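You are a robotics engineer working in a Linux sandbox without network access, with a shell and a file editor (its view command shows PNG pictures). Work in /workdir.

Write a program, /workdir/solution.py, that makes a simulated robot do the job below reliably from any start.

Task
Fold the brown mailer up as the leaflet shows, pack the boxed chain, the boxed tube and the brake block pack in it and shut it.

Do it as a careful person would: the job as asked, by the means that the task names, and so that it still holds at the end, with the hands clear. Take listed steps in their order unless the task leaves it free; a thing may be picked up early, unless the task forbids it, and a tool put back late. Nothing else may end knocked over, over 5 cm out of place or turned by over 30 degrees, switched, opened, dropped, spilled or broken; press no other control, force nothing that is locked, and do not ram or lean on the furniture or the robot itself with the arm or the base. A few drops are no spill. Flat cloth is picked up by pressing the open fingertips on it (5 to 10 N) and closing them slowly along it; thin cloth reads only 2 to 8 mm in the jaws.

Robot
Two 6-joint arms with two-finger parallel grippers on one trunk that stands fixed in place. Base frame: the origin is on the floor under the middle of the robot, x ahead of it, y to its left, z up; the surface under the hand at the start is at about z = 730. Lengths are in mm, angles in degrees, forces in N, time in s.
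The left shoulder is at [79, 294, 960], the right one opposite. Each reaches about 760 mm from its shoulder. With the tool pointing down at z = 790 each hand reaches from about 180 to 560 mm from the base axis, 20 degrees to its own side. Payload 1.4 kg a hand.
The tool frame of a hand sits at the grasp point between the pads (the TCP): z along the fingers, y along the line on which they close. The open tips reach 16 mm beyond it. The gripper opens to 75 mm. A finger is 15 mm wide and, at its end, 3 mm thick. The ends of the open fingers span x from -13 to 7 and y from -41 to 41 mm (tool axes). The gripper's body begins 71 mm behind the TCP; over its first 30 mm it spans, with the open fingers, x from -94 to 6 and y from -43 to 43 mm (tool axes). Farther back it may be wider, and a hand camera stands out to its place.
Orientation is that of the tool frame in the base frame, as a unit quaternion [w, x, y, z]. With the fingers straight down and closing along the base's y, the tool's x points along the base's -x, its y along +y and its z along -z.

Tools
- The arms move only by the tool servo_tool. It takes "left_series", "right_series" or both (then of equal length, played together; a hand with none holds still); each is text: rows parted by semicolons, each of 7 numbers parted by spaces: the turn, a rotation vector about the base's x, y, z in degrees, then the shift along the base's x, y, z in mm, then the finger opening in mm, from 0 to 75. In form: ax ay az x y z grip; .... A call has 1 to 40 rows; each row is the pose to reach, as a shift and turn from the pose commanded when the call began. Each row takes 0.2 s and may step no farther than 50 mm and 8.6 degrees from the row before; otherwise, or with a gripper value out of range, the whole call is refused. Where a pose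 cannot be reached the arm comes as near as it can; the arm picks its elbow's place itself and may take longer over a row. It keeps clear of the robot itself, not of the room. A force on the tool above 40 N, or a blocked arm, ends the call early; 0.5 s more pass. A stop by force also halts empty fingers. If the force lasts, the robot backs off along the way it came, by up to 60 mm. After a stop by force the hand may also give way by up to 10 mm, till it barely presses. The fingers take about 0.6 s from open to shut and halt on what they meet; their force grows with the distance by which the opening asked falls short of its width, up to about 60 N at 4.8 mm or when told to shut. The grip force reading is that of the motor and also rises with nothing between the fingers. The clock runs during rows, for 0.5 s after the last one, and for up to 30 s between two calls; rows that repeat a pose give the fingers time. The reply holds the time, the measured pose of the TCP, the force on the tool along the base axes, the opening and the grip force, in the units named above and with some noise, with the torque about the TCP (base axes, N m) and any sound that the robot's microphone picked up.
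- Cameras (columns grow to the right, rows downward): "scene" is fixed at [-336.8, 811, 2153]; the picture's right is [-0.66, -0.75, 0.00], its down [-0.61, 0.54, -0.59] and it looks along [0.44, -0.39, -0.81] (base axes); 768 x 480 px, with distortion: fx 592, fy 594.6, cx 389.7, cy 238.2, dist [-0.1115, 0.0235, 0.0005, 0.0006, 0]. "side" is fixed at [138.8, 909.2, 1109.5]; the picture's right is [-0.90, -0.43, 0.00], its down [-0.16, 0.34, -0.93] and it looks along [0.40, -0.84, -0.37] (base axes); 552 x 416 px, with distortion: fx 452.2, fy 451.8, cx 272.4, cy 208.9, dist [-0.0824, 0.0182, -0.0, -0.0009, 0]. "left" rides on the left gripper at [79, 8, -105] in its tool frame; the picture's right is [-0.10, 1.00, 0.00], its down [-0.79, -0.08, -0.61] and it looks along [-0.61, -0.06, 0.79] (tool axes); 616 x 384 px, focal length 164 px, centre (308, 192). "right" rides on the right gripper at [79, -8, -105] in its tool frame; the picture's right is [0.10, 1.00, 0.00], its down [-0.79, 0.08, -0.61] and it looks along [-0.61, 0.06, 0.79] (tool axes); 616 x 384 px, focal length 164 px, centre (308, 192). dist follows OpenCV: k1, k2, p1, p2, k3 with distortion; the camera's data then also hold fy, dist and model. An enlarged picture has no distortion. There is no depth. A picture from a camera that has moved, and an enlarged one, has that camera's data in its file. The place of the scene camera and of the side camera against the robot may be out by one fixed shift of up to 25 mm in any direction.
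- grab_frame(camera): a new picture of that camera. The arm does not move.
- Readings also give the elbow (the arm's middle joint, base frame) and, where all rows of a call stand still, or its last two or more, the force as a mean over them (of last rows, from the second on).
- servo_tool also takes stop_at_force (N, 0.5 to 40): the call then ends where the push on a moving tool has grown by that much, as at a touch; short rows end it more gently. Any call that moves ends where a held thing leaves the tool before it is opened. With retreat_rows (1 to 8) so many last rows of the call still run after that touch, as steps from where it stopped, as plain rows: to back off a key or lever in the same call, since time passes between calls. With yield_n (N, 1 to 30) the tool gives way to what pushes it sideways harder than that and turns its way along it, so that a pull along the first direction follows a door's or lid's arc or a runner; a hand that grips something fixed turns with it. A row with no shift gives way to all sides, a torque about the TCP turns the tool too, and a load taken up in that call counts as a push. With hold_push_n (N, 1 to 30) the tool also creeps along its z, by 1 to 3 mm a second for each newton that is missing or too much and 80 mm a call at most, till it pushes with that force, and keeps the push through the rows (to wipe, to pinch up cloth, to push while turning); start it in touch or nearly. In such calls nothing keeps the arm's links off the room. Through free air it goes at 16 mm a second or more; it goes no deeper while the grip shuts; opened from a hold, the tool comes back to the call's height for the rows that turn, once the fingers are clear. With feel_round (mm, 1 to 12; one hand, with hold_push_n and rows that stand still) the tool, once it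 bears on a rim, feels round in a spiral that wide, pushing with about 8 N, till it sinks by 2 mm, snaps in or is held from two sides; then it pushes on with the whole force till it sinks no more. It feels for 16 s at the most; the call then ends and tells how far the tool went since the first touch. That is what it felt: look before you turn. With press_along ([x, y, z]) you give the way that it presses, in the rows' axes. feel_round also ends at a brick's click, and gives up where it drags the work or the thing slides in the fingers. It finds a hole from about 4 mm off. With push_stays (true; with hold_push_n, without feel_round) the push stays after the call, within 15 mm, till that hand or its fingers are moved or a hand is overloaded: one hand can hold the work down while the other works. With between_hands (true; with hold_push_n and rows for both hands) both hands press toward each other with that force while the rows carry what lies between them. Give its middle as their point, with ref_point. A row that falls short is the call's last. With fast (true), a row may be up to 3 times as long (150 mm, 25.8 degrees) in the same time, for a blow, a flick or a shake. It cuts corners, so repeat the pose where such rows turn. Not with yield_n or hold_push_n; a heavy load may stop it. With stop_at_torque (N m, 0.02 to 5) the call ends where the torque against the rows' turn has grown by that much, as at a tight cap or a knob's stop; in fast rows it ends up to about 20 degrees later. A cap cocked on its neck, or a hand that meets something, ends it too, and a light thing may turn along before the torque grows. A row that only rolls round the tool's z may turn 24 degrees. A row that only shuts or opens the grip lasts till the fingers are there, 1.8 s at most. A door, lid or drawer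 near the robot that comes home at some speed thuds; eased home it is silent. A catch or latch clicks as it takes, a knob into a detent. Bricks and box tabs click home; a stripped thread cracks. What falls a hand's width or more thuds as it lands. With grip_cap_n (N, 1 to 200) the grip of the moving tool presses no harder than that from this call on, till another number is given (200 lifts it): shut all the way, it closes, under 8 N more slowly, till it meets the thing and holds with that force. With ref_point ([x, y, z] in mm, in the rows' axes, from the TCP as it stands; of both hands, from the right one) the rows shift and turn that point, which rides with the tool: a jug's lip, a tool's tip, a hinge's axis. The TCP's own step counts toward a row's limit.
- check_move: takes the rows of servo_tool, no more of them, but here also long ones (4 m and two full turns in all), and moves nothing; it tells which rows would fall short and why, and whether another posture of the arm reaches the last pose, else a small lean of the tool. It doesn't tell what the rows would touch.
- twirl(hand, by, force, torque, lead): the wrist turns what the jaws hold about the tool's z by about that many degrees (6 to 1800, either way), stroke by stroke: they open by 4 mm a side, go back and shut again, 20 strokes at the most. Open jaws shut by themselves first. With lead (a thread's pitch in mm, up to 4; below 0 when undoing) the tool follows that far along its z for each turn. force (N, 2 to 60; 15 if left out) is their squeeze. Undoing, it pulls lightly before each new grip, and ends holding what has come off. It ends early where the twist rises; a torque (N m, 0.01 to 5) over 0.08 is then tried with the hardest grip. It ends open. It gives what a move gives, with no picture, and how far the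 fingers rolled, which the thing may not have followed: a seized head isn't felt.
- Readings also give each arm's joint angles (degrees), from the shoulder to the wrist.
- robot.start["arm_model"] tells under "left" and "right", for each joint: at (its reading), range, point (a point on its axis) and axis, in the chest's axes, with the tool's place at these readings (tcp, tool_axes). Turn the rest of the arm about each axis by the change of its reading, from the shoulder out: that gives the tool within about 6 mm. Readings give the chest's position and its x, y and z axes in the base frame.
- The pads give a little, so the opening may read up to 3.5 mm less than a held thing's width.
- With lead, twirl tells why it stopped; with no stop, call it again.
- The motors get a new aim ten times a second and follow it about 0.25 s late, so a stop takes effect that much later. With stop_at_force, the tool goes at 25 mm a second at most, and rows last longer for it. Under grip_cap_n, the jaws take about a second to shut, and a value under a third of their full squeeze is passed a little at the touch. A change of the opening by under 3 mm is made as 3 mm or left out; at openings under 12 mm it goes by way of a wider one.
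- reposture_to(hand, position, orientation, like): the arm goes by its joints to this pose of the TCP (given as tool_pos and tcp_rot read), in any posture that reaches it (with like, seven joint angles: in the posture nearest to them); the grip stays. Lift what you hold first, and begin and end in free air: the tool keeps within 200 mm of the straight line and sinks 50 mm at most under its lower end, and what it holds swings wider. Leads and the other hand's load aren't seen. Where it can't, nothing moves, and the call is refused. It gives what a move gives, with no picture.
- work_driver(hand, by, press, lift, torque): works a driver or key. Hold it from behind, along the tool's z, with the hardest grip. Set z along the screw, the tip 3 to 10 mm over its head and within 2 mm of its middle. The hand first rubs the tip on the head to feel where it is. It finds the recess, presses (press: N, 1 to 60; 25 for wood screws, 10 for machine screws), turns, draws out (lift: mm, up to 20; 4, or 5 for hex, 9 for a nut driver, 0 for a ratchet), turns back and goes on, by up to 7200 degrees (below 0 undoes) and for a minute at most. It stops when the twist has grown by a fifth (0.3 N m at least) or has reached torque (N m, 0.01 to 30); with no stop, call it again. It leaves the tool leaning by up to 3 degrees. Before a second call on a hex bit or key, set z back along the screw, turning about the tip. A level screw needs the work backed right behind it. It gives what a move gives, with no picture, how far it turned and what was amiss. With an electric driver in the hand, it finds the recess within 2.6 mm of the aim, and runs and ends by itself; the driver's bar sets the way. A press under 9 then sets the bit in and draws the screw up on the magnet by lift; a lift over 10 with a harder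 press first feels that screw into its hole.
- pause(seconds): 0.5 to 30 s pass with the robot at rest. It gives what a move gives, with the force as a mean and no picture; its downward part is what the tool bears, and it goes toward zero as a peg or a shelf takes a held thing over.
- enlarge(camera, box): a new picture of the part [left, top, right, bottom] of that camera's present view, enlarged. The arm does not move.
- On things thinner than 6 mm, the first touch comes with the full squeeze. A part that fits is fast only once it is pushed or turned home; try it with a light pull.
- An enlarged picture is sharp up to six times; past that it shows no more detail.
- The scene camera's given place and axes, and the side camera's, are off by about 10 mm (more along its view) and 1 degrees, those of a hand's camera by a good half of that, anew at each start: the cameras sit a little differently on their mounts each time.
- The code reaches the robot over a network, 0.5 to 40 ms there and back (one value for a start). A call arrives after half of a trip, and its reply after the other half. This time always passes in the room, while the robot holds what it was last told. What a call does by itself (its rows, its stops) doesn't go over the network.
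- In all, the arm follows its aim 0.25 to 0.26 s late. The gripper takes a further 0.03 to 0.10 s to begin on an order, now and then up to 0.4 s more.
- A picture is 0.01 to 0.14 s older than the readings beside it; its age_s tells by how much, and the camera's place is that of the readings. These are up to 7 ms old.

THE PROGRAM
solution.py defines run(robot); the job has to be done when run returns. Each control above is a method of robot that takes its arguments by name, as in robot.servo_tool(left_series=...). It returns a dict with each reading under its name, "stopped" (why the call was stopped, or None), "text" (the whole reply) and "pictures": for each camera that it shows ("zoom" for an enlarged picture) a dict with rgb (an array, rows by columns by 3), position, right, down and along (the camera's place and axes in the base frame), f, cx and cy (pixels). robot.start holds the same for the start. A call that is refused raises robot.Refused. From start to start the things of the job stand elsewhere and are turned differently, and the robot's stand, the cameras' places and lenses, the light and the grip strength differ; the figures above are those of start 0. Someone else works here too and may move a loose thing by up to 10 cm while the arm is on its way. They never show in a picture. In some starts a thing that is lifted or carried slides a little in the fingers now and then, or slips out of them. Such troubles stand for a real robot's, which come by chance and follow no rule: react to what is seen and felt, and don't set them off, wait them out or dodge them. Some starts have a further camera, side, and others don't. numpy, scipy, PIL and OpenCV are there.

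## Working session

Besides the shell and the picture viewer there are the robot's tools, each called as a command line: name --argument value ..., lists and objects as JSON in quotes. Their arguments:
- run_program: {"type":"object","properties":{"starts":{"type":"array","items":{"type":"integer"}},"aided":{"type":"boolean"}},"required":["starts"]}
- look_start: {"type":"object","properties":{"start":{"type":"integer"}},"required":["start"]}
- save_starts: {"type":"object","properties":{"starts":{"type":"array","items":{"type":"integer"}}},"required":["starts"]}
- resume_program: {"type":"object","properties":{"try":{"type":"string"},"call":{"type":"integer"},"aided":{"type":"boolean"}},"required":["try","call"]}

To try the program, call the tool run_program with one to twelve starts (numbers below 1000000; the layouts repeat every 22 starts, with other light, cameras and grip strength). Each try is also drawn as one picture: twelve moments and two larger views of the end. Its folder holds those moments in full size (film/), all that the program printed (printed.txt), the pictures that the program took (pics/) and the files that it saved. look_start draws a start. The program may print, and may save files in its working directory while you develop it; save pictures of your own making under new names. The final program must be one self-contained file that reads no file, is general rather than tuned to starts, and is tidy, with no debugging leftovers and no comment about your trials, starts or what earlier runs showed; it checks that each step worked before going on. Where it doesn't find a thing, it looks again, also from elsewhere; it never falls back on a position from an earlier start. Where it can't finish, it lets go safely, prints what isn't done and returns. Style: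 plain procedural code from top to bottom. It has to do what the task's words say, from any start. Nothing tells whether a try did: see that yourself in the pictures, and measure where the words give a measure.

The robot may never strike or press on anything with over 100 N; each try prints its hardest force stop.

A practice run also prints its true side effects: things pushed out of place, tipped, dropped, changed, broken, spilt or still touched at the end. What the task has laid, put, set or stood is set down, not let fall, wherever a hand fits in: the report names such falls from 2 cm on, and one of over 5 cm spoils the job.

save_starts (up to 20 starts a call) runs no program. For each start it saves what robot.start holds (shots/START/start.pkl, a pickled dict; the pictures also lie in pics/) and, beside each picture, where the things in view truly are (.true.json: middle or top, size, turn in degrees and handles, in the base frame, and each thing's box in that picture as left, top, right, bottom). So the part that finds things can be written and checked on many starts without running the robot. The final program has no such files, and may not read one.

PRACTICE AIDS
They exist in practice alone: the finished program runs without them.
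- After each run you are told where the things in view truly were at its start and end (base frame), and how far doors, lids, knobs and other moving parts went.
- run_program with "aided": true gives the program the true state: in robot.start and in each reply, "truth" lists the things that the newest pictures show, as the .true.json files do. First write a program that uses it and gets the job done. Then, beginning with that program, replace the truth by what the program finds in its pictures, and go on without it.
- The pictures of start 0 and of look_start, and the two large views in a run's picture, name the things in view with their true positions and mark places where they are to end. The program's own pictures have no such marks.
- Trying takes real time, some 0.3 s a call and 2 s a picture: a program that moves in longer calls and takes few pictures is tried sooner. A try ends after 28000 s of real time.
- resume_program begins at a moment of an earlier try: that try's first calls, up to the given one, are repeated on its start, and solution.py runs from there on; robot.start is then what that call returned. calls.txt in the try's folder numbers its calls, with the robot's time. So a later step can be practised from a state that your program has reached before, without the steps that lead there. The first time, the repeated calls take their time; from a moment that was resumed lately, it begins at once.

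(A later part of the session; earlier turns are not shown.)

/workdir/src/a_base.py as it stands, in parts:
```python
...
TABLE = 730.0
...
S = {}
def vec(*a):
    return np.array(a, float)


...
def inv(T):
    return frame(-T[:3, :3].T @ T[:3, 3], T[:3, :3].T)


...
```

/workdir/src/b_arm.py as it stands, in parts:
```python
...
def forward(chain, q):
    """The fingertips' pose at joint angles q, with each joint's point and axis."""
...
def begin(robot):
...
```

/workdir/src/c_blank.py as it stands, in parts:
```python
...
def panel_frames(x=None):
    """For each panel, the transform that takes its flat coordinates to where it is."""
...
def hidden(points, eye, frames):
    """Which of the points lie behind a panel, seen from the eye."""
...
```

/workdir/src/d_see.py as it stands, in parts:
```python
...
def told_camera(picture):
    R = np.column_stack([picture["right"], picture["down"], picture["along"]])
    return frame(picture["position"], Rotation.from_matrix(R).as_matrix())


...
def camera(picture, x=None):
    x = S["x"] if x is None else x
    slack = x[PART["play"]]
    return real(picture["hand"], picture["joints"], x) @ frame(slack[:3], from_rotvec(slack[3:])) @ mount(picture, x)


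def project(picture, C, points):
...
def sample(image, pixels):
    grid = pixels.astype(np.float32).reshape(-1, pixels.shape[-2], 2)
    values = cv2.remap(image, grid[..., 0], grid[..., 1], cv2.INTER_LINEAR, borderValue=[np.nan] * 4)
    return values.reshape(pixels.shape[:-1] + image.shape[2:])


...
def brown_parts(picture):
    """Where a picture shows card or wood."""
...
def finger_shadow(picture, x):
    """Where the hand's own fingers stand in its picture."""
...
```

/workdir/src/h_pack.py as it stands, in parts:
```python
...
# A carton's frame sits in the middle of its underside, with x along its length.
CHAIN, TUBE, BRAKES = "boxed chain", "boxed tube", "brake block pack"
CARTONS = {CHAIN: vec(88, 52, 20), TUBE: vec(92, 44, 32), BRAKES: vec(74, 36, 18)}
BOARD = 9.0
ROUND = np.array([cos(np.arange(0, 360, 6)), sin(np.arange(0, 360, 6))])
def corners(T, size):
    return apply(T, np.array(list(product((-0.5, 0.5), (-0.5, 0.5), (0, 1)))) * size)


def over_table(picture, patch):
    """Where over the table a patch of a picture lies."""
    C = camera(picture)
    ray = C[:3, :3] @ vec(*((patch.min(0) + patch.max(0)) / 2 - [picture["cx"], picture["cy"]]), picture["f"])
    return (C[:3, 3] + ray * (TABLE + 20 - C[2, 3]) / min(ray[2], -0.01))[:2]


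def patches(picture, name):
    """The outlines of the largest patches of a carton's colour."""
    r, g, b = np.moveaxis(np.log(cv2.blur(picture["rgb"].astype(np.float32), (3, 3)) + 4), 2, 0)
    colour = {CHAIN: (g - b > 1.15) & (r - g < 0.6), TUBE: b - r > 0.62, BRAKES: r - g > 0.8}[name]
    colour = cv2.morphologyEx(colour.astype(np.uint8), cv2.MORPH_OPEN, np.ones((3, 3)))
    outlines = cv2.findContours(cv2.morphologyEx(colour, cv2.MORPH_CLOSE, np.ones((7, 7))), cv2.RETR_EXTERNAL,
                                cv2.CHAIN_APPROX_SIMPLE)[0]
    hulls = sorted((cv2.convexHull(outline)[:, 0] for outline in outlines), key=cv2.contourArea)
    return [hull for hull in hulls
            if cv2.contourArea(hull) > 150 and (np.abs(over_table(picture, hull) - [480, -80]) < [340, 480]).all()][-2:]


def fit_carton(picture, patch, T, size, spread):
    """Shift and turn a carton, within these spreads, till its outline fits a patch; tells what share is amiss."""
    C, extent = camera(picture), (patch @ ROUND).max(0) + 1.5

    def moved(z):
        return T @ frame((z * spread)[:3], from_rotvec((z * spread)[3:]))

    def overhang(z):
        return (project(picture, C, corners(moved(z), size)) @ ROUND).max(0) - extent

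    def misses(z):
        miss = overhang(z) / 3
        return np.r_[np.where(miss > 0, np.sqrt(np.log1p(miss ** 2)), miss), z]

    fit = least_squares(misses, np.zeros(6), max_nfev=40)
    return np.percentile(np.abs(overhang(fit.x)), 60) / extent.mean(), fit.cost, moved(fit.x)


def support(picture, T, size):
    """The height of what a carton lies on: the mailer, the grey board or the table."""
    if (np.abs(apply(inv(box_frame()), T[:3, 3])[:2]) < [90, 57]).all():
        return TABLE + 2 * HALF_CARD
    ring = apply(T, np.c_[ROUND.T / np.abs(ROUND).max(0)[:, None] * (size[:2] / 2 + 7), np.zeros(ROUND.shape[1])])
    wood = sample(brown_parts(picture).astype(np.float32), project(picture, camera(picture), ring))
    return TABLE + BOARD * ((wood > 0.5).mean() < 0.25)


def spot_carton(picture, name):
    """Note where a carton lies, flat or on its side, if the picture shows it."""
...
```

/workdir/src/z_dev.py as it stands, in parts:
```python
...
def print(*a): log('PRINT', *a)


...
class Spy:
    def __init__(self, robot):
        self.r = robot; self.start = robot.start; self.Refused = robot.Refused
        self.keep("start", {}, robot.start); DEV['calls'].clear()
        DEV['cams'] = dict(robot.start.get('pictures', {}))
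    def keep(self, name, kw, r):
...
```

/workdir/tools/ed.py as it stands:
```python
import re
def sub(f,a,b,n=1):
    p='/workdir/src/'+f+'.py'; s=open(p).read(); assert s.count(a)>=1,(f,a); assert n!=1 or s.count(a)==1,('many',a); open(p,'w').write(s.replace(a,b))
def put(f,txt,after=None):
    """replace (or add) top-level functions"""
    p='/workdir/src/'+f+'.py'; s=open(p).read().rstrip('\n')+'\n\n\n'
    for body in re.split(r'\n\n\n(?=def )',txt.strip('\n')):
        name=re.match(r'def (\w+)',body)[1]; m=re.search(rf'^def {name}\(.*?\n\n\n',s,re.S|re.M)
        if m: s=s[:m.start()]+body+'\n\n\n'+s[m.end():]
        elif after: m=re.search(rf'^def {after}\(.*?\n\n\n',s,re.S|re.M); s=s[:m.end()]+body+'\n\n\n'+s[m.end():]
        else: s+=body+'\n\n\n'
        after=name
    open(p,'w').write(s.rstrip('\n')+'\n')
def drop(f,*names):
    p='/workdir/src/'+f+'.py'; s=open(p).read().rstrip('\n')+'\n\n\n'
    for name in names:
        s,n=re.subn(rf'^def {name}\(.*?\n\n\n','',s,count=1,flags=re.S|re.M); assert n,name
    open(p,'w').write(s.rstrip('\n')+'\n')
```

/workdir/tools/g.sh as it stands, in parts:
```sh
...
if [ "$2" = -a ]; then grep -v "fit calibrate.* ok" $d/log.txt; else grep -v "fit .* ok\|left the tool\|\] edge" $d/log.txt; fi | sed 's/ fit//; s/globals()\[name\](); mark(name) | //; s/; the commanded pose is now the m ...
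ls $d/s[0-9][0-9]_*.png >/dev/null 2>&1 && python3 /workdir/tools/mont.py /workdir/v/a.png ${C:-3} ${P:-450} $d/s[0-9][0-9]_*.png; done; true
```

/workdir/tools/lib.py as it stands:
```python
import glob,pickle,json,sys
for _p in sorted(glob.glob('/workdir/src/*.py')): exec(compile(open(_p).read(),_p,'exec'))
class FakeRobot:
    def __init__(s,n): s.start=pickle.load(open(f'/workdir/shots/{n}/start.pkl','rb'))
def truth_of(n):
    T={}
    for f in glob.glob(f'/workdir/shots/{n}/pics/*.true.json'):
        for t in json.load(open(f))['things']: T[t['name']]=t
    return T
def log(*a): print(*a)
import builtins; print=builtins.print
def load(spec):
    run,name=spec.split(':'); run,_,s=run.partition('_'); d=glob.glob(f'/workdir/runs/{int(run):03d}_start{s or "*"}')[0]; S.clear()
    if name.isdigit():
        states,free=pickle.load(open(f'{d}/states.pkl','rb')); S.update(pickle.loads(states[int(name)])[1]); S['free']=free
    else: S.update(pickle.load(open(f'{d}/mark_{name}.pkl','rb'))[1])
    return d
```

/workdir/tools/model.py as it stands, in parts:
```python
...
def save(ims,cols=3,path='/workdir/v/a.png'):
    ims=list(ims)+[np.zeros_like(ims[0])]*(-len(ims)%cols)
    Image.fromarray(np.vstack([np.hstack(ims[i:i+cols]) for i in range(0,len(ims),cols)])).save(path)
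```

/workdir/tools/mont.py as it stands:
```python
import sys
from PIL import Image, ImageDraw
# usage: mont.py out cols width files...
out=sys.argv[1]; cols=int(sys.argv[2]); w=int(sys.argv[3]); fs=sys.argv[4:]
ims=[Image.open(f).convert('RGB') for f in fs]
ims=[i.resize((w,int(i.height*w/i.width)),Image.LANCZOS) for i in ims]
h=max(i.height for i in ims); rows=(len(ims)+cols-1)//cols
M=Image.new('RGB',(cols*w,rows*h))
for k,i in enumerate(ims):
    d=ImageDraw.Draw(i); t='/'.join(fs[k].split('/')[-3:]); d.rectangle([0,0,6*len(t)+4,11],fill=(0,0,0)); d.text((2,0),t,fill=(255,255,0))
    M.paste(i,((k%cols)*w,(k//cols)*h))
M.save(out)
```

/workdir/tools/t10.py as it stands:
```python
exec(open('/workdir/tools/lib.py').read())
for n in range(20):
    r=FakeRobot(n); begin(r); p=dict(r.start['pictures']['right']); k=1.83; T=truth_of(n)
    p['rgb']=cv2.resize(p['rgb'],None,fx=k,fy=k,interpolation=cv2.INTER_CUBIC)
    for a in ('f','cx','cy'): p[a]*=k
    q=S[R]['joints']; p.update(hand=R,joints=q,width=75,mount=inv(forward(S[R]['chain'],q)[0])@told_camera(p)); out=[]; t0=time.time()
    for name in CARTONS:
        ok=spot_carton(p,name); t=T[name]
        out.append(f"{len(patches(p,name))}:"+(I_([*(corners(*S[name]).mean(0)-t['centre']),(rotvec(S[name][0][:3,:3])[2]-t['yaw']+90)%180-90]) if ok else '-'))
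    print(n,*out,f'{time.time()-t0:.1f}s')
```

```bash
cd /workdir && cat > /tmp/t5.py <<'E'
exec(open('/workdir/tools/lib.py').read())
ims=[]
for n in (0,3,6,7,8,10,14,15,16,17,18,19):
    r=FakeRobot(n); begin(r); p=dict(r.start['pictures']['right']); k=1.83; T=truth_of(n)
    p['rgb']=cv2.resize(p['rgb'],None,fx=k,fy=k,interpolation=cv2.INTER_CUBIC)
    for a in ('f','cx','cy'): p[a]*=k
    q=S[R]['joints']; p.update(hand=R,joints=q,width=75,mount=inv(forward(S[R]['chain'],q)[0])@told_camera(p)); im=p['rgb'].copy()
    for name in CARTONS:
        for h in patches(p,name): cv2.polylines(im,[h],True,(0,255,0),1)
        if spot_carton(p,name): cv2.polylines(im,[cv2.convexHull(project(p,camera(p),corners(*S[name])).round().astype(np.int32))],True,(255,0,255),1)
    c=project(p,camera(p),T['boxed chain']['centre']).astype(int); ims.append(cv2.getRectSubPix(im,(280,220),(float(c[0]),float(c[1]))))
Image.fromarray(np.vstack([np.hstack(ims[i:i+4]) for i in (0,4,8)])).save('/workdir/v/a.png')
E
python3 /tmp/t5.py
```

```text
(no output)
```

View /workdir/v/a.png

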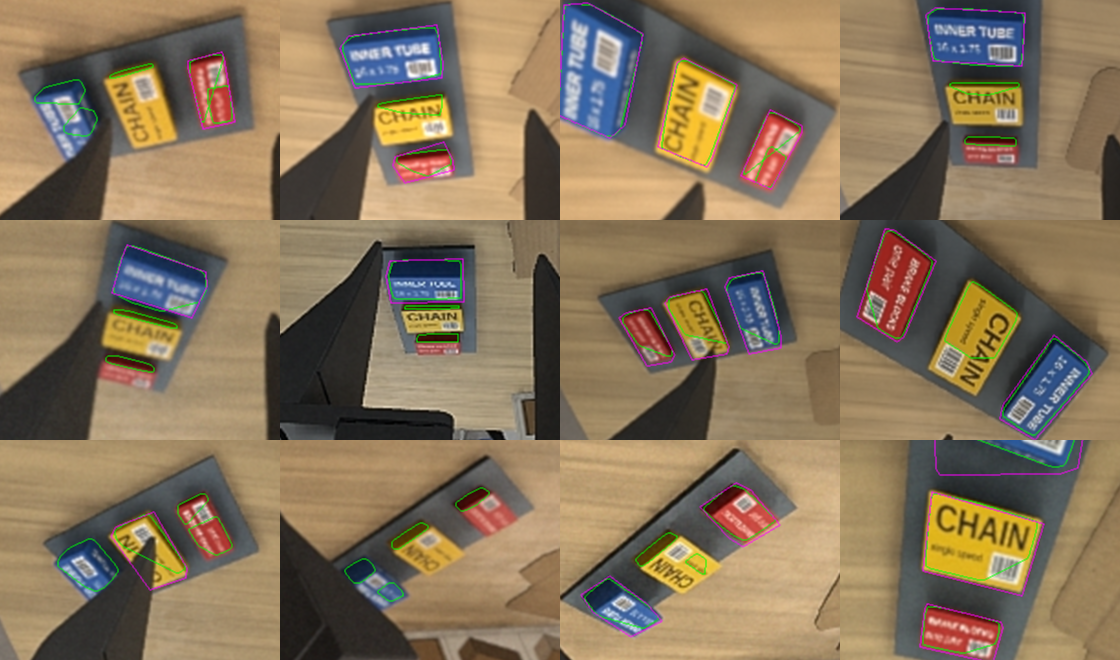

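```bash
cd /workdir && cat > /tmp/t6.py <<'E'
exec(open('/workdir/tools/lib.py').read())
f=lambda a:'%d'%(100*a)
for n in (0,3,7,8,9,10,14,17,18,19):
    r=FakeRobot(n); p=r.start['pictures']['right']; T={t['name']:t for t in json.load(open(glob.glob(f'/workdir/shots/{n}/pics/*right.true.json')[0]))['things']}
    r,g,b=np.moveaxis(np.log(cv2.blur(p['rgb'].astype(np.float32),(2,2))+4),2,0); br=brown_parts(p); br[170:]=0; br[:,:160]=0; br[:,500:]=0
    o=[]
    for name,c in zip(CARTONS,(g-b,b-r,r-g)):
        if name not in T: continue
        l,t,rr,bb=map(int,[v for k,v in T[name].items() if 'box' in k][0]); s=np.s_[(t+bb)//2-(bb-t)//5:(t+bb)//2+(bb-t)//3+1,(l+rr)//2-(rr-l)//4:(l+rr)//2+(rr-l)//4]
        o.append(name[-5:]+':'+','.join(f(x) for x in np.percentile(c[s],(30,60,90)))); br[t-3:bb+3,l-3:rr+3]=0
        if name==CHAIN: o.append('rg'+f(np.median((r-g)[s])))
    print(n,'wood gb',*map(f,np.percentile((g-b)[br],(50,99))),'rg',*map(f,np.percentile((r-g)[br],(50,99))),*o)
for fn in ('s02_held','s03_packed'):
    im=np.array(Image.open(f'/workdir/runs/064_start0/{fn}.png')); r,g,b=np.moveaxis(np.log(cv2.blur(im.astype(np.float32),(3,3))+4),2,0)
    print(np.histogram(g-b,np.arange(0.2,1.6,.1))[0]//300, np.histogram(r-g,np.arange(0.1,1.2,.1))[0]//300)
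E
python3 /tmp/t6.py; python3 tools/mont.py v/a.png 3 400 runs/064_start0/s0[123]*.png
```

```text
0 wood gb 34 37 rg 22 24 chain:73,89,102 rg24  tube:9,29,58  pack:50,73,98
3 wood gb 32 35 rg 20 23 chain:94,107,118 rg21  tube:34,66,92  pack:62,75,89
7 wood gb 28 30 rg 17 19 chain:85,96,112 rg20  tube:33,75,105  pack:56,68,89
8 wood gb 30 33 rg 16 20 chain:80,87,96 rg19  tube:40,72,110  pack:53,60,110Traceback (most recent call last):
  File "/tmp/t6.py", line 9, in <module>
    l,t,rr,bb=map(int,[v for k,v in T[name].items() if 'box' in k][0]); s=np.s_[(t+bb)//2-(bb-t)//5:(t+bb)//2+(bb-t)//3+1,(l+rr)//2-(rr-l)//4:(l+rr)//2+(rr-l)//4]
                      ~~~~~~~~~~~~~~~~~~~~~~~~~~~~~~~~~~~~~~~~~~~~^^^
IndexError: list index out of range
```

View /workdir/v/a.png

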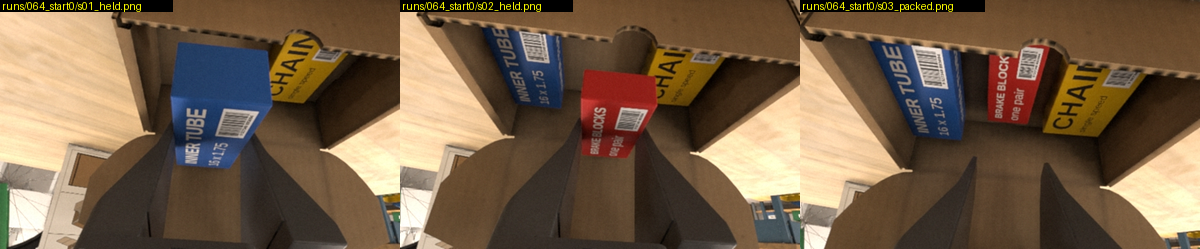

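```bash
cd /workdir && python3 - <<'E'
exec(open('/workdir/tools/ed.py').read())
put('h_pack','''
def patches(picture, name):
    """The outlines of the largest patches of a carton's colour."""
    r, g, b = np.moveaxis(np.log(cv2.blur(picture["rgb"].astype(np.float32), (3, 3)) + 15), 2, 0)
    tint = {CHAIN: (g - b) * (r - g < 0.5), TUBE: b - r, BRAKES: (r - g) * (r - g > g - b)}[name]
    tint = tint - max(np.percentile(tint, 60), 0.12)
    colour = cv2.morphologyEx((tint > 0.24).astype(np.uint8), cv2.MORPH_CLOSE, np.ones((5, 5)))
    count, labels = cv2.connectedComponents(cv2.morphologyEx(colour, cv2.MORPH_OPEN, np.ones((3, 3))))
    vivid = np.flatnonzero(np.bincount(labels[tint > 0.42], minlength=count)[1:] > 60) + 1
    hulls = sorted((cv2.convexHull(cv2.findNonZero(np.uint8(labels == i)))[:, 0] for i in vivid), key=cv2.contourArea)
    return [hull for hull in hulls if (np.abs(over_table(picture, hull) - [480, -80]) < [340, 480]).all()][-2:]
''')
sub('h_pack','''    return np.percentile(np.abs(overhang(fit.x)), 60) / extent.mean(), fit.cost, moved(fit.x)
''','''    points = corners(moved(fit.x), size)
    pixels = project(picture, C, points)
    shown = ~hidden(points, C[:3, 3], panel_frames()) & (sample(np.float32(finger_shadow(picture, S["x"])), pixels) == 0)
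    share = np.clip(0.75 * shown[(pixels @ ROUND).argmax(0)].mean(), 0.3, 1)
    return np.quantile(np.abs(overhang(fit.x)), share) / extent.mean(), fit.cost, moved(fit.x)
''')
sub('h_pack','.max(0) + 1.5','.max(0) + 1')
sub('h_pack','''    wood = sample(brown_parts(picture).astype(np.float32), project(picture, camera(picture), ring))
    return TABLE + BOARD * ((wood > 0.5).mean() < 0.25)
''','''    wood = brown_parts(picture).astype(np.float32)
    for patch in patches(picture, CHAIN) + patches(picture, BRAKES):
        cv2.fillConvexPoly(wood, patch, 0)
    wood = sample(cv2.erode(wood, np.ones((7, 7))), project(picture, camera(picture), ring))
    return TABLE + BOARD * ((wood > 0.5).mean() < 0.2)
''')
E
cat >> /tmp/t5.py <<'E'
ims2=[]
for fn in ('s00_held','s01_held','s02_held','s03_packed'):
    p['rgb']=np.array(Image.open(f'/workdir/runs/064_start0/{fn}.png')); im=p['rgb'].copy(); over_table=lambda *a:vec(480,0)
    for name in CARTONS:
        for h in patches(p,name): cv2.polylines(im,[h],True,(0,255,0),3)
    ims2.append(cv2.resize(im,(280,220),interpolation=cv2.INTER_AREA))
Image.fromarray(np.vstack([np.hstack(ims[i:i+4]) for i in (4,8)]+[np.hstack(ims2)])).save('/workdir/v/a.png')
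E
python3 /tmp/t5.py;python3 tools/t10.py | cut -d' ' -f1-4 | paste - -
```

```text
0 1:-4,3,0,-2 1:-9,2,0,-6 1:0,6,0,-3	1 0:- 1:- 0:-
2 1:9,16,0,1 1:11,15,0,-1 1:5,11,0,2	3 1:15,-8,0,-2 1:10,-5,0,-3 1:18,-13,0,0
4 0:- 0:- 0:-	5 1:-2,11,0,-39 0:- 1:13,-1,0,1
6 1:8,-5,0,5 2:12,-10,0,6 1:5,2,0,4	7 1:-11,8,0,-3 1:-10,9,0,-2 1:-14,6,0,0
8 1:6,1,0,3 1:2,-2,0,5 1:5,4,0,2	9 1:15,24,0,3 1:12,26,0,0 0:-
10 1:- 1:-20,15,0,3 1:-41,22,0,4	11 1:-1,11,0,1 1:0,12,0,1 1:-1,12,0,0
12 1:- 0:- 1:-	13 0:- 1:-15,10,0,-36 0:-
14 1:-6,-2,0,2 1:-8,-3,0,2 1:-6,1,0,1	15 1:11,-7,0,0 1:11,-7,0,0 1:12,-6,0,-1
16 1:1,12,0,-1 1:1,13,0,-13 1:3,11,0,0	17 1:-2,6,0,1 1:1,10,0,-5 1:-7,0,0,-2
18 1:23,-15,0,-1 1:25,-15,0,-2 1:21,-20,0,-3	19 1:-4,-2,0,5 1:16,-7,6,20 1:-5,5,0,5
```

View /workdir/v/a.png

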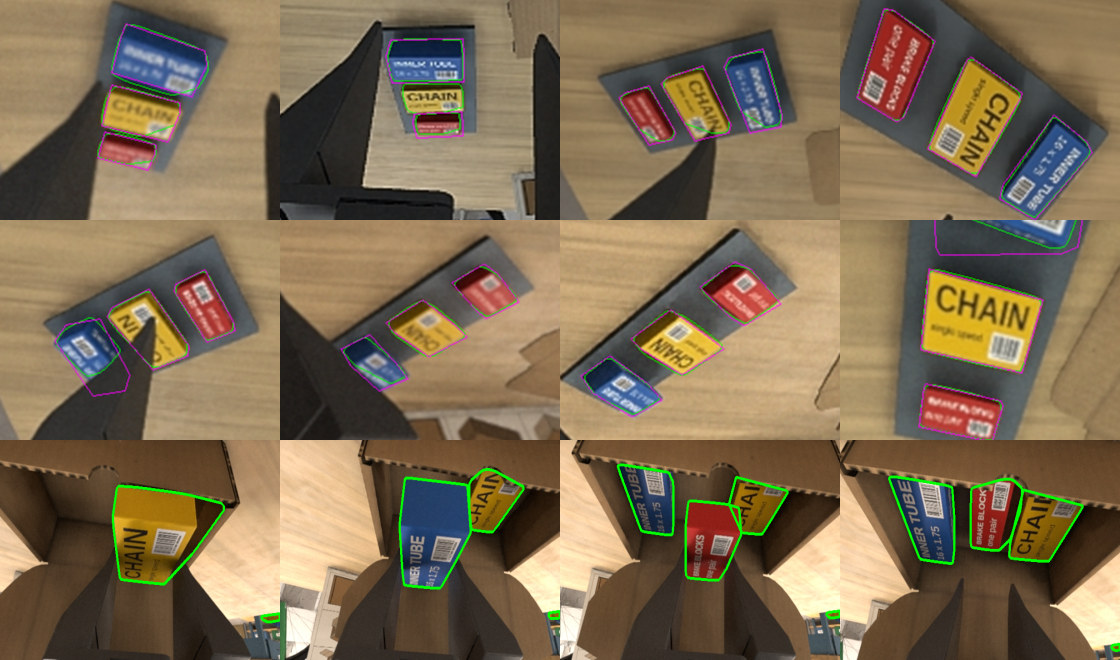

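```bash
cd /workdir; ls; wc -l src/*.py; cat tools/build.py
```

```text
exp
old
pics
runs
shots
solution.py
src
start0
tools
v
   79 src/a_base.py
  232 src/b_arm.py
  145 src/c_blank.py
  277 src/d_see.py
  103 src/e_look.py
  307 src/f_crease.py
  118 src/g_walls.py
  219 src/h_pack.py
  135 src/i_lid.py
  167 src/z_dev.py
 1782 total
import sys,glob,base64,zlib,pickle
parts=sorted(glob.glob('/workdir/src/*.py'))+[a for a in sys.argv[1:] if a.endswith('.py')]
txt='\n\n'.join(open(p).read() for p in parts)
res=None
for a in sys.argv[1:]:
    if '=' in a: txt+='\n'+a+'\n'
    elif ':' in a:
        run,name=a.split(':'); run,_,st=run.partition('_'); d=glob.glob(f'/workdir/runs/{int(run):03d}_start{st or "*"}')[0]
        if name.isdigit():
            states,free=pickle.load(open(f'{d}/states.pkl','rb')); n,s=pickle.loads(states[int(name)]); s['free']=free; b=pickle.dumps((n,s))
        else: b=open(f'{d}/mark_{name}.pkl','rb').read()
        res=name
        txt+='\nRESUME=%r\n'%base64.b64encode(zlib.compress(b))
        print('resume',d.split('/')[-1],pickle.loads(b)[0])
    elif not a.endswith('.py'): txt+='\nSTAGES=%r\n'%a
txt+='\nRESUME_AT=%r\n'%res
open('/workdir/solution.py','w').write(txt)
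compile(txt,'solution.py','exec')
```

```bash
cd /workdir; cat src/a_base.py src/b_arm.py
```

```text
import contextlib
import re
from itertools import product

import numpy as np
import cv2
from scipy.ndimage import gaussian_filter1d
from scipy.optimize import least_squares
from scipy.spatial.transform import Rotation

LEFT, RIGHT = HANDS = ("left", "right")
TABLE = 730.0
TIP = np.array([0.0, 0.0, 16.0])
UP = np.array([0.0, 0.0, 1.0])
DOWN = np.diag([-1.0, 1.0, -1.0])
S = {}


def vec(*a):
    return np.array(a, float)


def unit(a):
    return np.asarray(a, float) / np.linalg.norm(a)


def turn(axis, degrees):
    return Rotation.from_rotvec(unit(axis) * np.radians(degrees)).as_matrix()


def rotvec(R):
    return np.degrees(Rotation.from_matrix(R).as_rotvec())


def from_rotvec(degrees):
    return Rotation.from_rotvec(np.radians(degrees)).as_matrix()


def frame(p, R=np.eye(3)):
    T = np.eye(4)
    T[:3, :3], T[:3, 3] = R, p
    return T


def inv(T):
    return frame(-T[:3, :3].T @ T[:3, 3], T[:3, :3].T)


def apply(T, points):
    return np.asarray(points, float) @ T[:3, :3].T + T[:3, 3]


def axes(z, x):
    """Tool axes with the fingers along z and the camera's side toward x."""
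    z = unit(z)
    y = unit(np.cross(z, x))
    return np.column_stack([np.cross(y, z), y, z])


def between(A, B, s):
    R = from_rotvec(s * rotvec(B[:3, :3] @ A[:3, :3].T)) @ A[:3, :3]
    return frame(A[:3, 3] + s * (B[:3, 3] - A[:3, 3]), R)


def sin(degrees):
    return np.sin(np.radians(degrees))


def cos(degrees):
    return np.cos(np.radians(degrees))


def other(hand):
    return HANDS[hand == "left"]


def need(done, what):
    if not done:
        raise RuntimeError(what)
# ---------------------------------------------------------------- the arms
# Every pose is that of the point between the fingertips. S["x"] holds all that is estimated from pictures:
# each arm's errors (6 joints, 6 of the camera's mount, 3 of its foot), the mailer's place and its folds.
PART = {"left": slice(0, 15), "right": slice(15, 30), "box": slice(30, 33), "folds": slice(33, 49),
        "play": slice(49, 55)}
STIFFNESS = np.array([300.0, 300.0, 300.0, 12.0, 11.0, 10.0])
SQUARE = np.array([0.0, 0.0, 90.0, 90.0, 90.0, 0.0])
BULGES = np.array([(102, 0, -121, 1), (-43, -35, -200, 1), (-43, 35, -200, 1)]
                  + [(x, y, -75, 1) for x in (-5, -80) for y in (-58, 58)], float)  # of the camera, wrist and gripper
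WRIST_LAG = np.array([0.0, 0.0, 0.0, 0.13, 0.13, 0.13])


def arm_chain(model, chest):
    keep = [0, 1, 3, 4, 5, 6]
    chain = {key: np.array(model[key], float)[keep] for key in ("at", "range", "point", "axis")}
    chain["point"] = chain["point"] + chest
    R = Rotation.from_matrix(np.array(model["tool_axes"], float).T).as_matrix()
    chain["tip"] = frame(np.array(model["tcp"]) + chest, R) @ frame(TIP)
    chain["cross"] = [np.cross(np.eye(3), unit(a)) for a in chain["axis"]]
    tip, points, directions = forward(chain, SQUARE)
    chain["knots"] = [*points[:4], vec(*points[5, :2], points[4, 2])]
    chain["wrist"] = apply(inv(tip), chain["knots"][4])
    chain["sense"] = np.sign(directions.sum(1))
    return chain


def forward(chain, q):
    """The fingertips' pose at joint angles q, with each joint's point and axis."""
    R, p = np.eye(3), np.zeros(3)
    points, directions = [], []
    for K, point, axis, a in zip(chain["cross"], chain["point"], chain["axis"], np.radians(q - chain["at"])):
        points.append(R @ point + p)
        directions.append(R @ axis)
        R = R @ (np.eye(3) + np.sin(a) * K + (1 - np.cos(a)) * K @ K)
        p = points[-1] - R @ point
    return frame(p, R) @ chain["tip"], np.array(points), np.array(directions)


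def inverse(chain, T):
    """Joint angles for a pose, or an array of poses, and how far each lies out of the arm's stretch (mm)."""
    foot, shoulder, elbow, knuckle, wrist = chain["knots"]
    upper, lower = np.linalg.norm(elbow - shoulder), np.linalg.norm(knuckle - elbow)
    x, z = T[..., :3, 0], T[..., :3, 2]
    centre = T[..., :3, 3] + T[..., :3, :3] @ chain["wrist"] - foot
    swing = np.arctan2(centre[..., 1], centre[..., 0])

    def split(v):
        """A vector's part in the arm's plane, as a complex number, and its part across."""
        flat = (v[..., 0] + 1j * v[..., 1]) * np.exp(-1j * swing)
        return flat.real + 1j * v[..., 2], flat.imag

    (z_in, z_across), (x_in, x_across) = split(z), split(x)
    way = np.exp(1j * np.angle(z_in))
    span = split(centre)[0] - complex(*(shoulder - foot)[::2]) - (knuckle - wrist)[2] * way
    length = np.clip(np.abs(span), 30, upper + lower - 0.01)
    first = np.angle(span) + np.arccos((upper ** 2 + length ** 2 - lower ** 2) / (2 * upper * length))
    second = np.angle((span - upper * np.exp(1j * first)) / complex(*(knuckle - elbow)[::2]))
    x_in = x_in / way
    roll = np.arctan2(x_in.real * z_across - x_across * np.abs(z_in), -x_in.imag)
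    turns = [swing, np.pi / 2 - first, first - np.pi / 2 - second, second - np.angle(1j * way),
             np.arcsin(z_across.clip(-1, 1)), roll]
    return SQUARE + chain["sense"] * np.degrees(np.stack(turns, -1)), np.abs(np.abs(span) - length)


def real(hand, q, x=None):
    """Where the fingertips truly are when the motors read q."""
    error = (S["x"] if x is None else x)[PART[hand]]
    return frame(error[12:]) @ forward(S[hand]["chain"], q + error[:6])[0]


def motors(hand, T):
    """Motor angles for true poses, and the room left to the joints' ends and the stand (below 0: out of reach)."""
    chain, error = S[hand]["chain"], S["x"][PART[hand]]
    q, short = inverse(chain, frame(-error[12:]) @ np.asarray(T))
    q = q - error[:6]
    low, high = chain["range"].T.copy()
    low[2], high[2] = 32, 162
    x, y, z, _ = np.moveaxis(np.asarray(T) @ BULGES.T, -2, 0)
    off_stand = np.minimum(np.maximum(x - 167, z - 868), np.maximum(np.hypot(x - 60, abs(y) - 300) - 75, z - 1030)).min(-1)
    return q, np.minimum(np.minimum(q - low, high - q).min(-1) - short, off_stand)


def pushing(hand, T, force, at=(0, 0, 0)):
    """The pose to aim at so that the soft joints leave the hand at T, exerting this force at a point of it."""
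    q, _ = motors(hand, T)
    tip, points, directions = forward(S[hand]["chain"], q + S["x"][PART[hand]][:6])
    torque = np.cross(directions, apply(tip, at) - points) @ force / 1000
    return real(hand, q + np.degrees(torque / STIFFNESS))


def note(reply):
    """Keep the newest readings."""
    for hand in HANDS:
        if hand + "_tool_pos" in reply:
            w, x, y, z = reply[hand + "_tcp_rot"]
            told = frame(reply[hand + "_tool_pos"], Rotation.from_quat([x, y, z, w]).as_matrix()) @ frame(TIP)
            arm = S[hand]
            arm["joints"] = inverse(arm["chain"], told)[0]
            arm["force"] = np.array(reply[hand + "_force"], float)
            arm["squeeze"] = reply[hand + "_grasp_force"]
            arm["width"] = reply[hand + "_width"]
    S["clicks"] += str(reply.get("heard")).count("click")
    return reply


def pose(hand):
    return real(hand, S[hand]["joints"])


def aim(hand):
    return real(hand, S[hand]["sent"])


def begin(robot):
    arm = [2.5] * 6 + [5.0] * 3 + [0.5] * 3 + [5.0, 5.0, 3.0]
    S.clear()
    S.update(robot=robot, clicks=0, x=np.zeros(55), doubt=np.diag(np.r_[arm, arm, np.zeros(25)] ** 2))
    for hand in HANDS:
        S[hand] = {"chain": arm_chain(robot.start["arm_model"][hand], np.array(robot.start["chest position"]))}
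    note(robot.start)
    for hand in HANDS:
        S[hand].update(sent=S[hand]["joints"], grip=S[hand]["width"], seen=False, holding=False)


def play(hand, rows, **options):
    """Send rows of (pose, opening) to an arm."""
    arm, first = S[hand], 0
    joints, room = motors(hand, [T for T, _ in rows])
    if room.min() < min(motors(hand, aim(hand))[1], 0) - 2:
        raise RuntimeError(f"the {hand} hand does not reach {rows[room.argmin()][0][:3, 3].round()}")
    while first < len(rows):
        start = forward(arm["chain"], arm["sent"])[0] @ frame(-TIP)
        path, lines = [arm["sent"], *joints[first:first + 40]], [np.zeros(7)]
        for i, (_, grip) in enumerate(rows[first:first + 40]):
            lead = WRIST_LAG * (path[i + 2] - path[i]) / 0.4 if i + 2 < len(path) else 0
            tcp = forward(arm["chain"], path[i + 1] + lead)[0] @ frame(-TIP)
            lines.append([*rotvec(tcp[:3, :3] @ start[:3, :3].T), *(tcp[:3, 3] - start[:3, 3]), np.clip(grip, 0, 75)])
        series = {hand + "_series": ";".join(" ".join(f"{n:.3f}" for n in line) for line in lines[1:])}
        if (np.linalg.norm(np.diff(lines, axis=0)[:, :6].reshape(-1, 2, 3), axis=2) > [8.4, 49]).any():
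            series["fast"] = True
        reply = note(S["robot"].servo_tool(**series, **options))
        arm.update(sent=path[-1], grip=lines[-1][6])
        why = reply["stopped"] or next((reply[key] for key in reply if "out of reach" in key), None)
        let_go = re.search(r"row (\d+).*left the tool", str(why))
        if why:
            for each in HANDS:
                S[each]["sent"] = S[each]["joints"]
            if arm["holding"] or not let_go:
                raise RuntimeError(why)
        first += max(int(let_go[1]) - 1, 1) if let_go else 40


def move(hand, poses, speed=150, grip=None, rest=0, **options):
    """Go through the poses in straight lines, and stay for some rows."""
    grip = S[hand]["grip"] if grip is None else grip
    rows, A = [], aim(hand)
    for B in poses:
        way = np.linalg.norm(B[:3, 3] - A[:3, 3]) / (0.2 * speed)
        swing = np.linalg.norm(rotvec(B[:3, :3] @ A[:3, :3].T)) / np.clip(speed / 15, 2.0, 6.0)
        n = max(1, int(np.ceil(max(way, swing) - 1e-6)))
        rows += [(between(A, B, (i + 1) / n), grip) for i in range(n)]
        A = B
    play(hand, rows + [(A, grip)] * rest, **options)


def wait(seconds):
    note(S["robot"].pause(seconds=seconds))


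def place(hand, poses, **options):
    """Move, and make up for what the joints' friction leaves of the way."""
    move(hand, poses, rest=3, **options)
    move(hand, [poses[-1] @ inv(pose(hand)) @ aim(hand)], rest=1)


def lift_off(hand, T, height):
    """Joint angles from a pose up to a height above the table: straight up as far as that goes, then by the shoulder."""
    q, room = motors(hand, [frame(z * UP) @ T for z in np.linspace(0, max(TABLE + height - T[2, 3], 0), 8)])
    knots = list(q[:max(1, np.argmin(np.r_[room > 1, False]))])
    while real(hand, knots[-1])[2, 3] < TABLE + height - 1 and len(knots) < 40:
        knots.append(knots[-1] - [0, 2, 0, 0, 0, 0])
    return knots


def travel(hand, T, height=100, grip=None, rest=0):
    """Go to a pose by the joints, crossing at this height above the table or as much higher as the mailer needs."""
    grip = S[hand]["grip"] if grip is None else grip
    for height in np.arange(height, 300, 20):
        up, down = lift_off(hand, aim(hand), height), lift_off(hand, T, height)
        if clearance([real(hand, q) for q in np.linspace(up[-1], down[-1], 24)], grip) > 12:
            break
    knots = np.array(up + down[::-1])
    way = np.r_[0, np.cumsum(np.abs(np.diff(knots, axis=0) / [5, 5, 7, 9, 10, 14]).max(1))]
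    steps = np.linspace(0, way[-1], int(way[-1]) + 3)[1:]
    path = np.column_stack([np.interp(steps, way, column) for column in knots.T])
    play(hand, [(real(hand, q), grip) for q in path] + [(T, grip)] * rest)


def park(hand):
    s = 1 if hand == "left" else -1
    T = frame([290, s * 420, TABLE + 200], turn(UP, s * 25) @ DOWN)
    if np.linalg.norm((aim(hand) - T)[:3, 3]) > 40:
        travel(hand, T, 190)


def in_reach(hand, poses):
    """The poses up to the first that is out of reach."""
    return poses[:np.argmin(np.r_[motors(hand, poses)[1] > 3, False])]


def drawn_back(hand, T, back):
    """A pose drawn back along the fingers, as far as the arm allows."""
    poses = [T @ frame([0, 0, -k]) for k in np.linspace(0, back, 7)]
    return poses[np.argmin(np.r_[motors(hand, poses[1:])[1] > 0.5, False])]


def roomiest(hand, choices, poses):
    """The choice whose poses stay in reach the longest, and leave the joints the most room."""
    def room(path):
        return len(in_reach(hand, path)), min(motors(hand, in_reach(hand, path) or path)[1].min(), 25)

    return max(choices, key=lambda choice: room(poses(choice)))


def back_off(hand):
    """Let go of what the hand holds and draw it back."""
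    S[hand]["holding"] = False
    T, wider = pose(hand), min(S[hand]["width"] + 18, 75)
    for goal, grip in ((T, S[hand]["grip"]), (T, wider), (drawn_back(hand, T, 50), wider)):
        with contextlib.suppress(RuntimeError):
            move(hand, [goal], 60, grip, 1)
    move(hand, [], rest=1, grip_cap_n=200)
```

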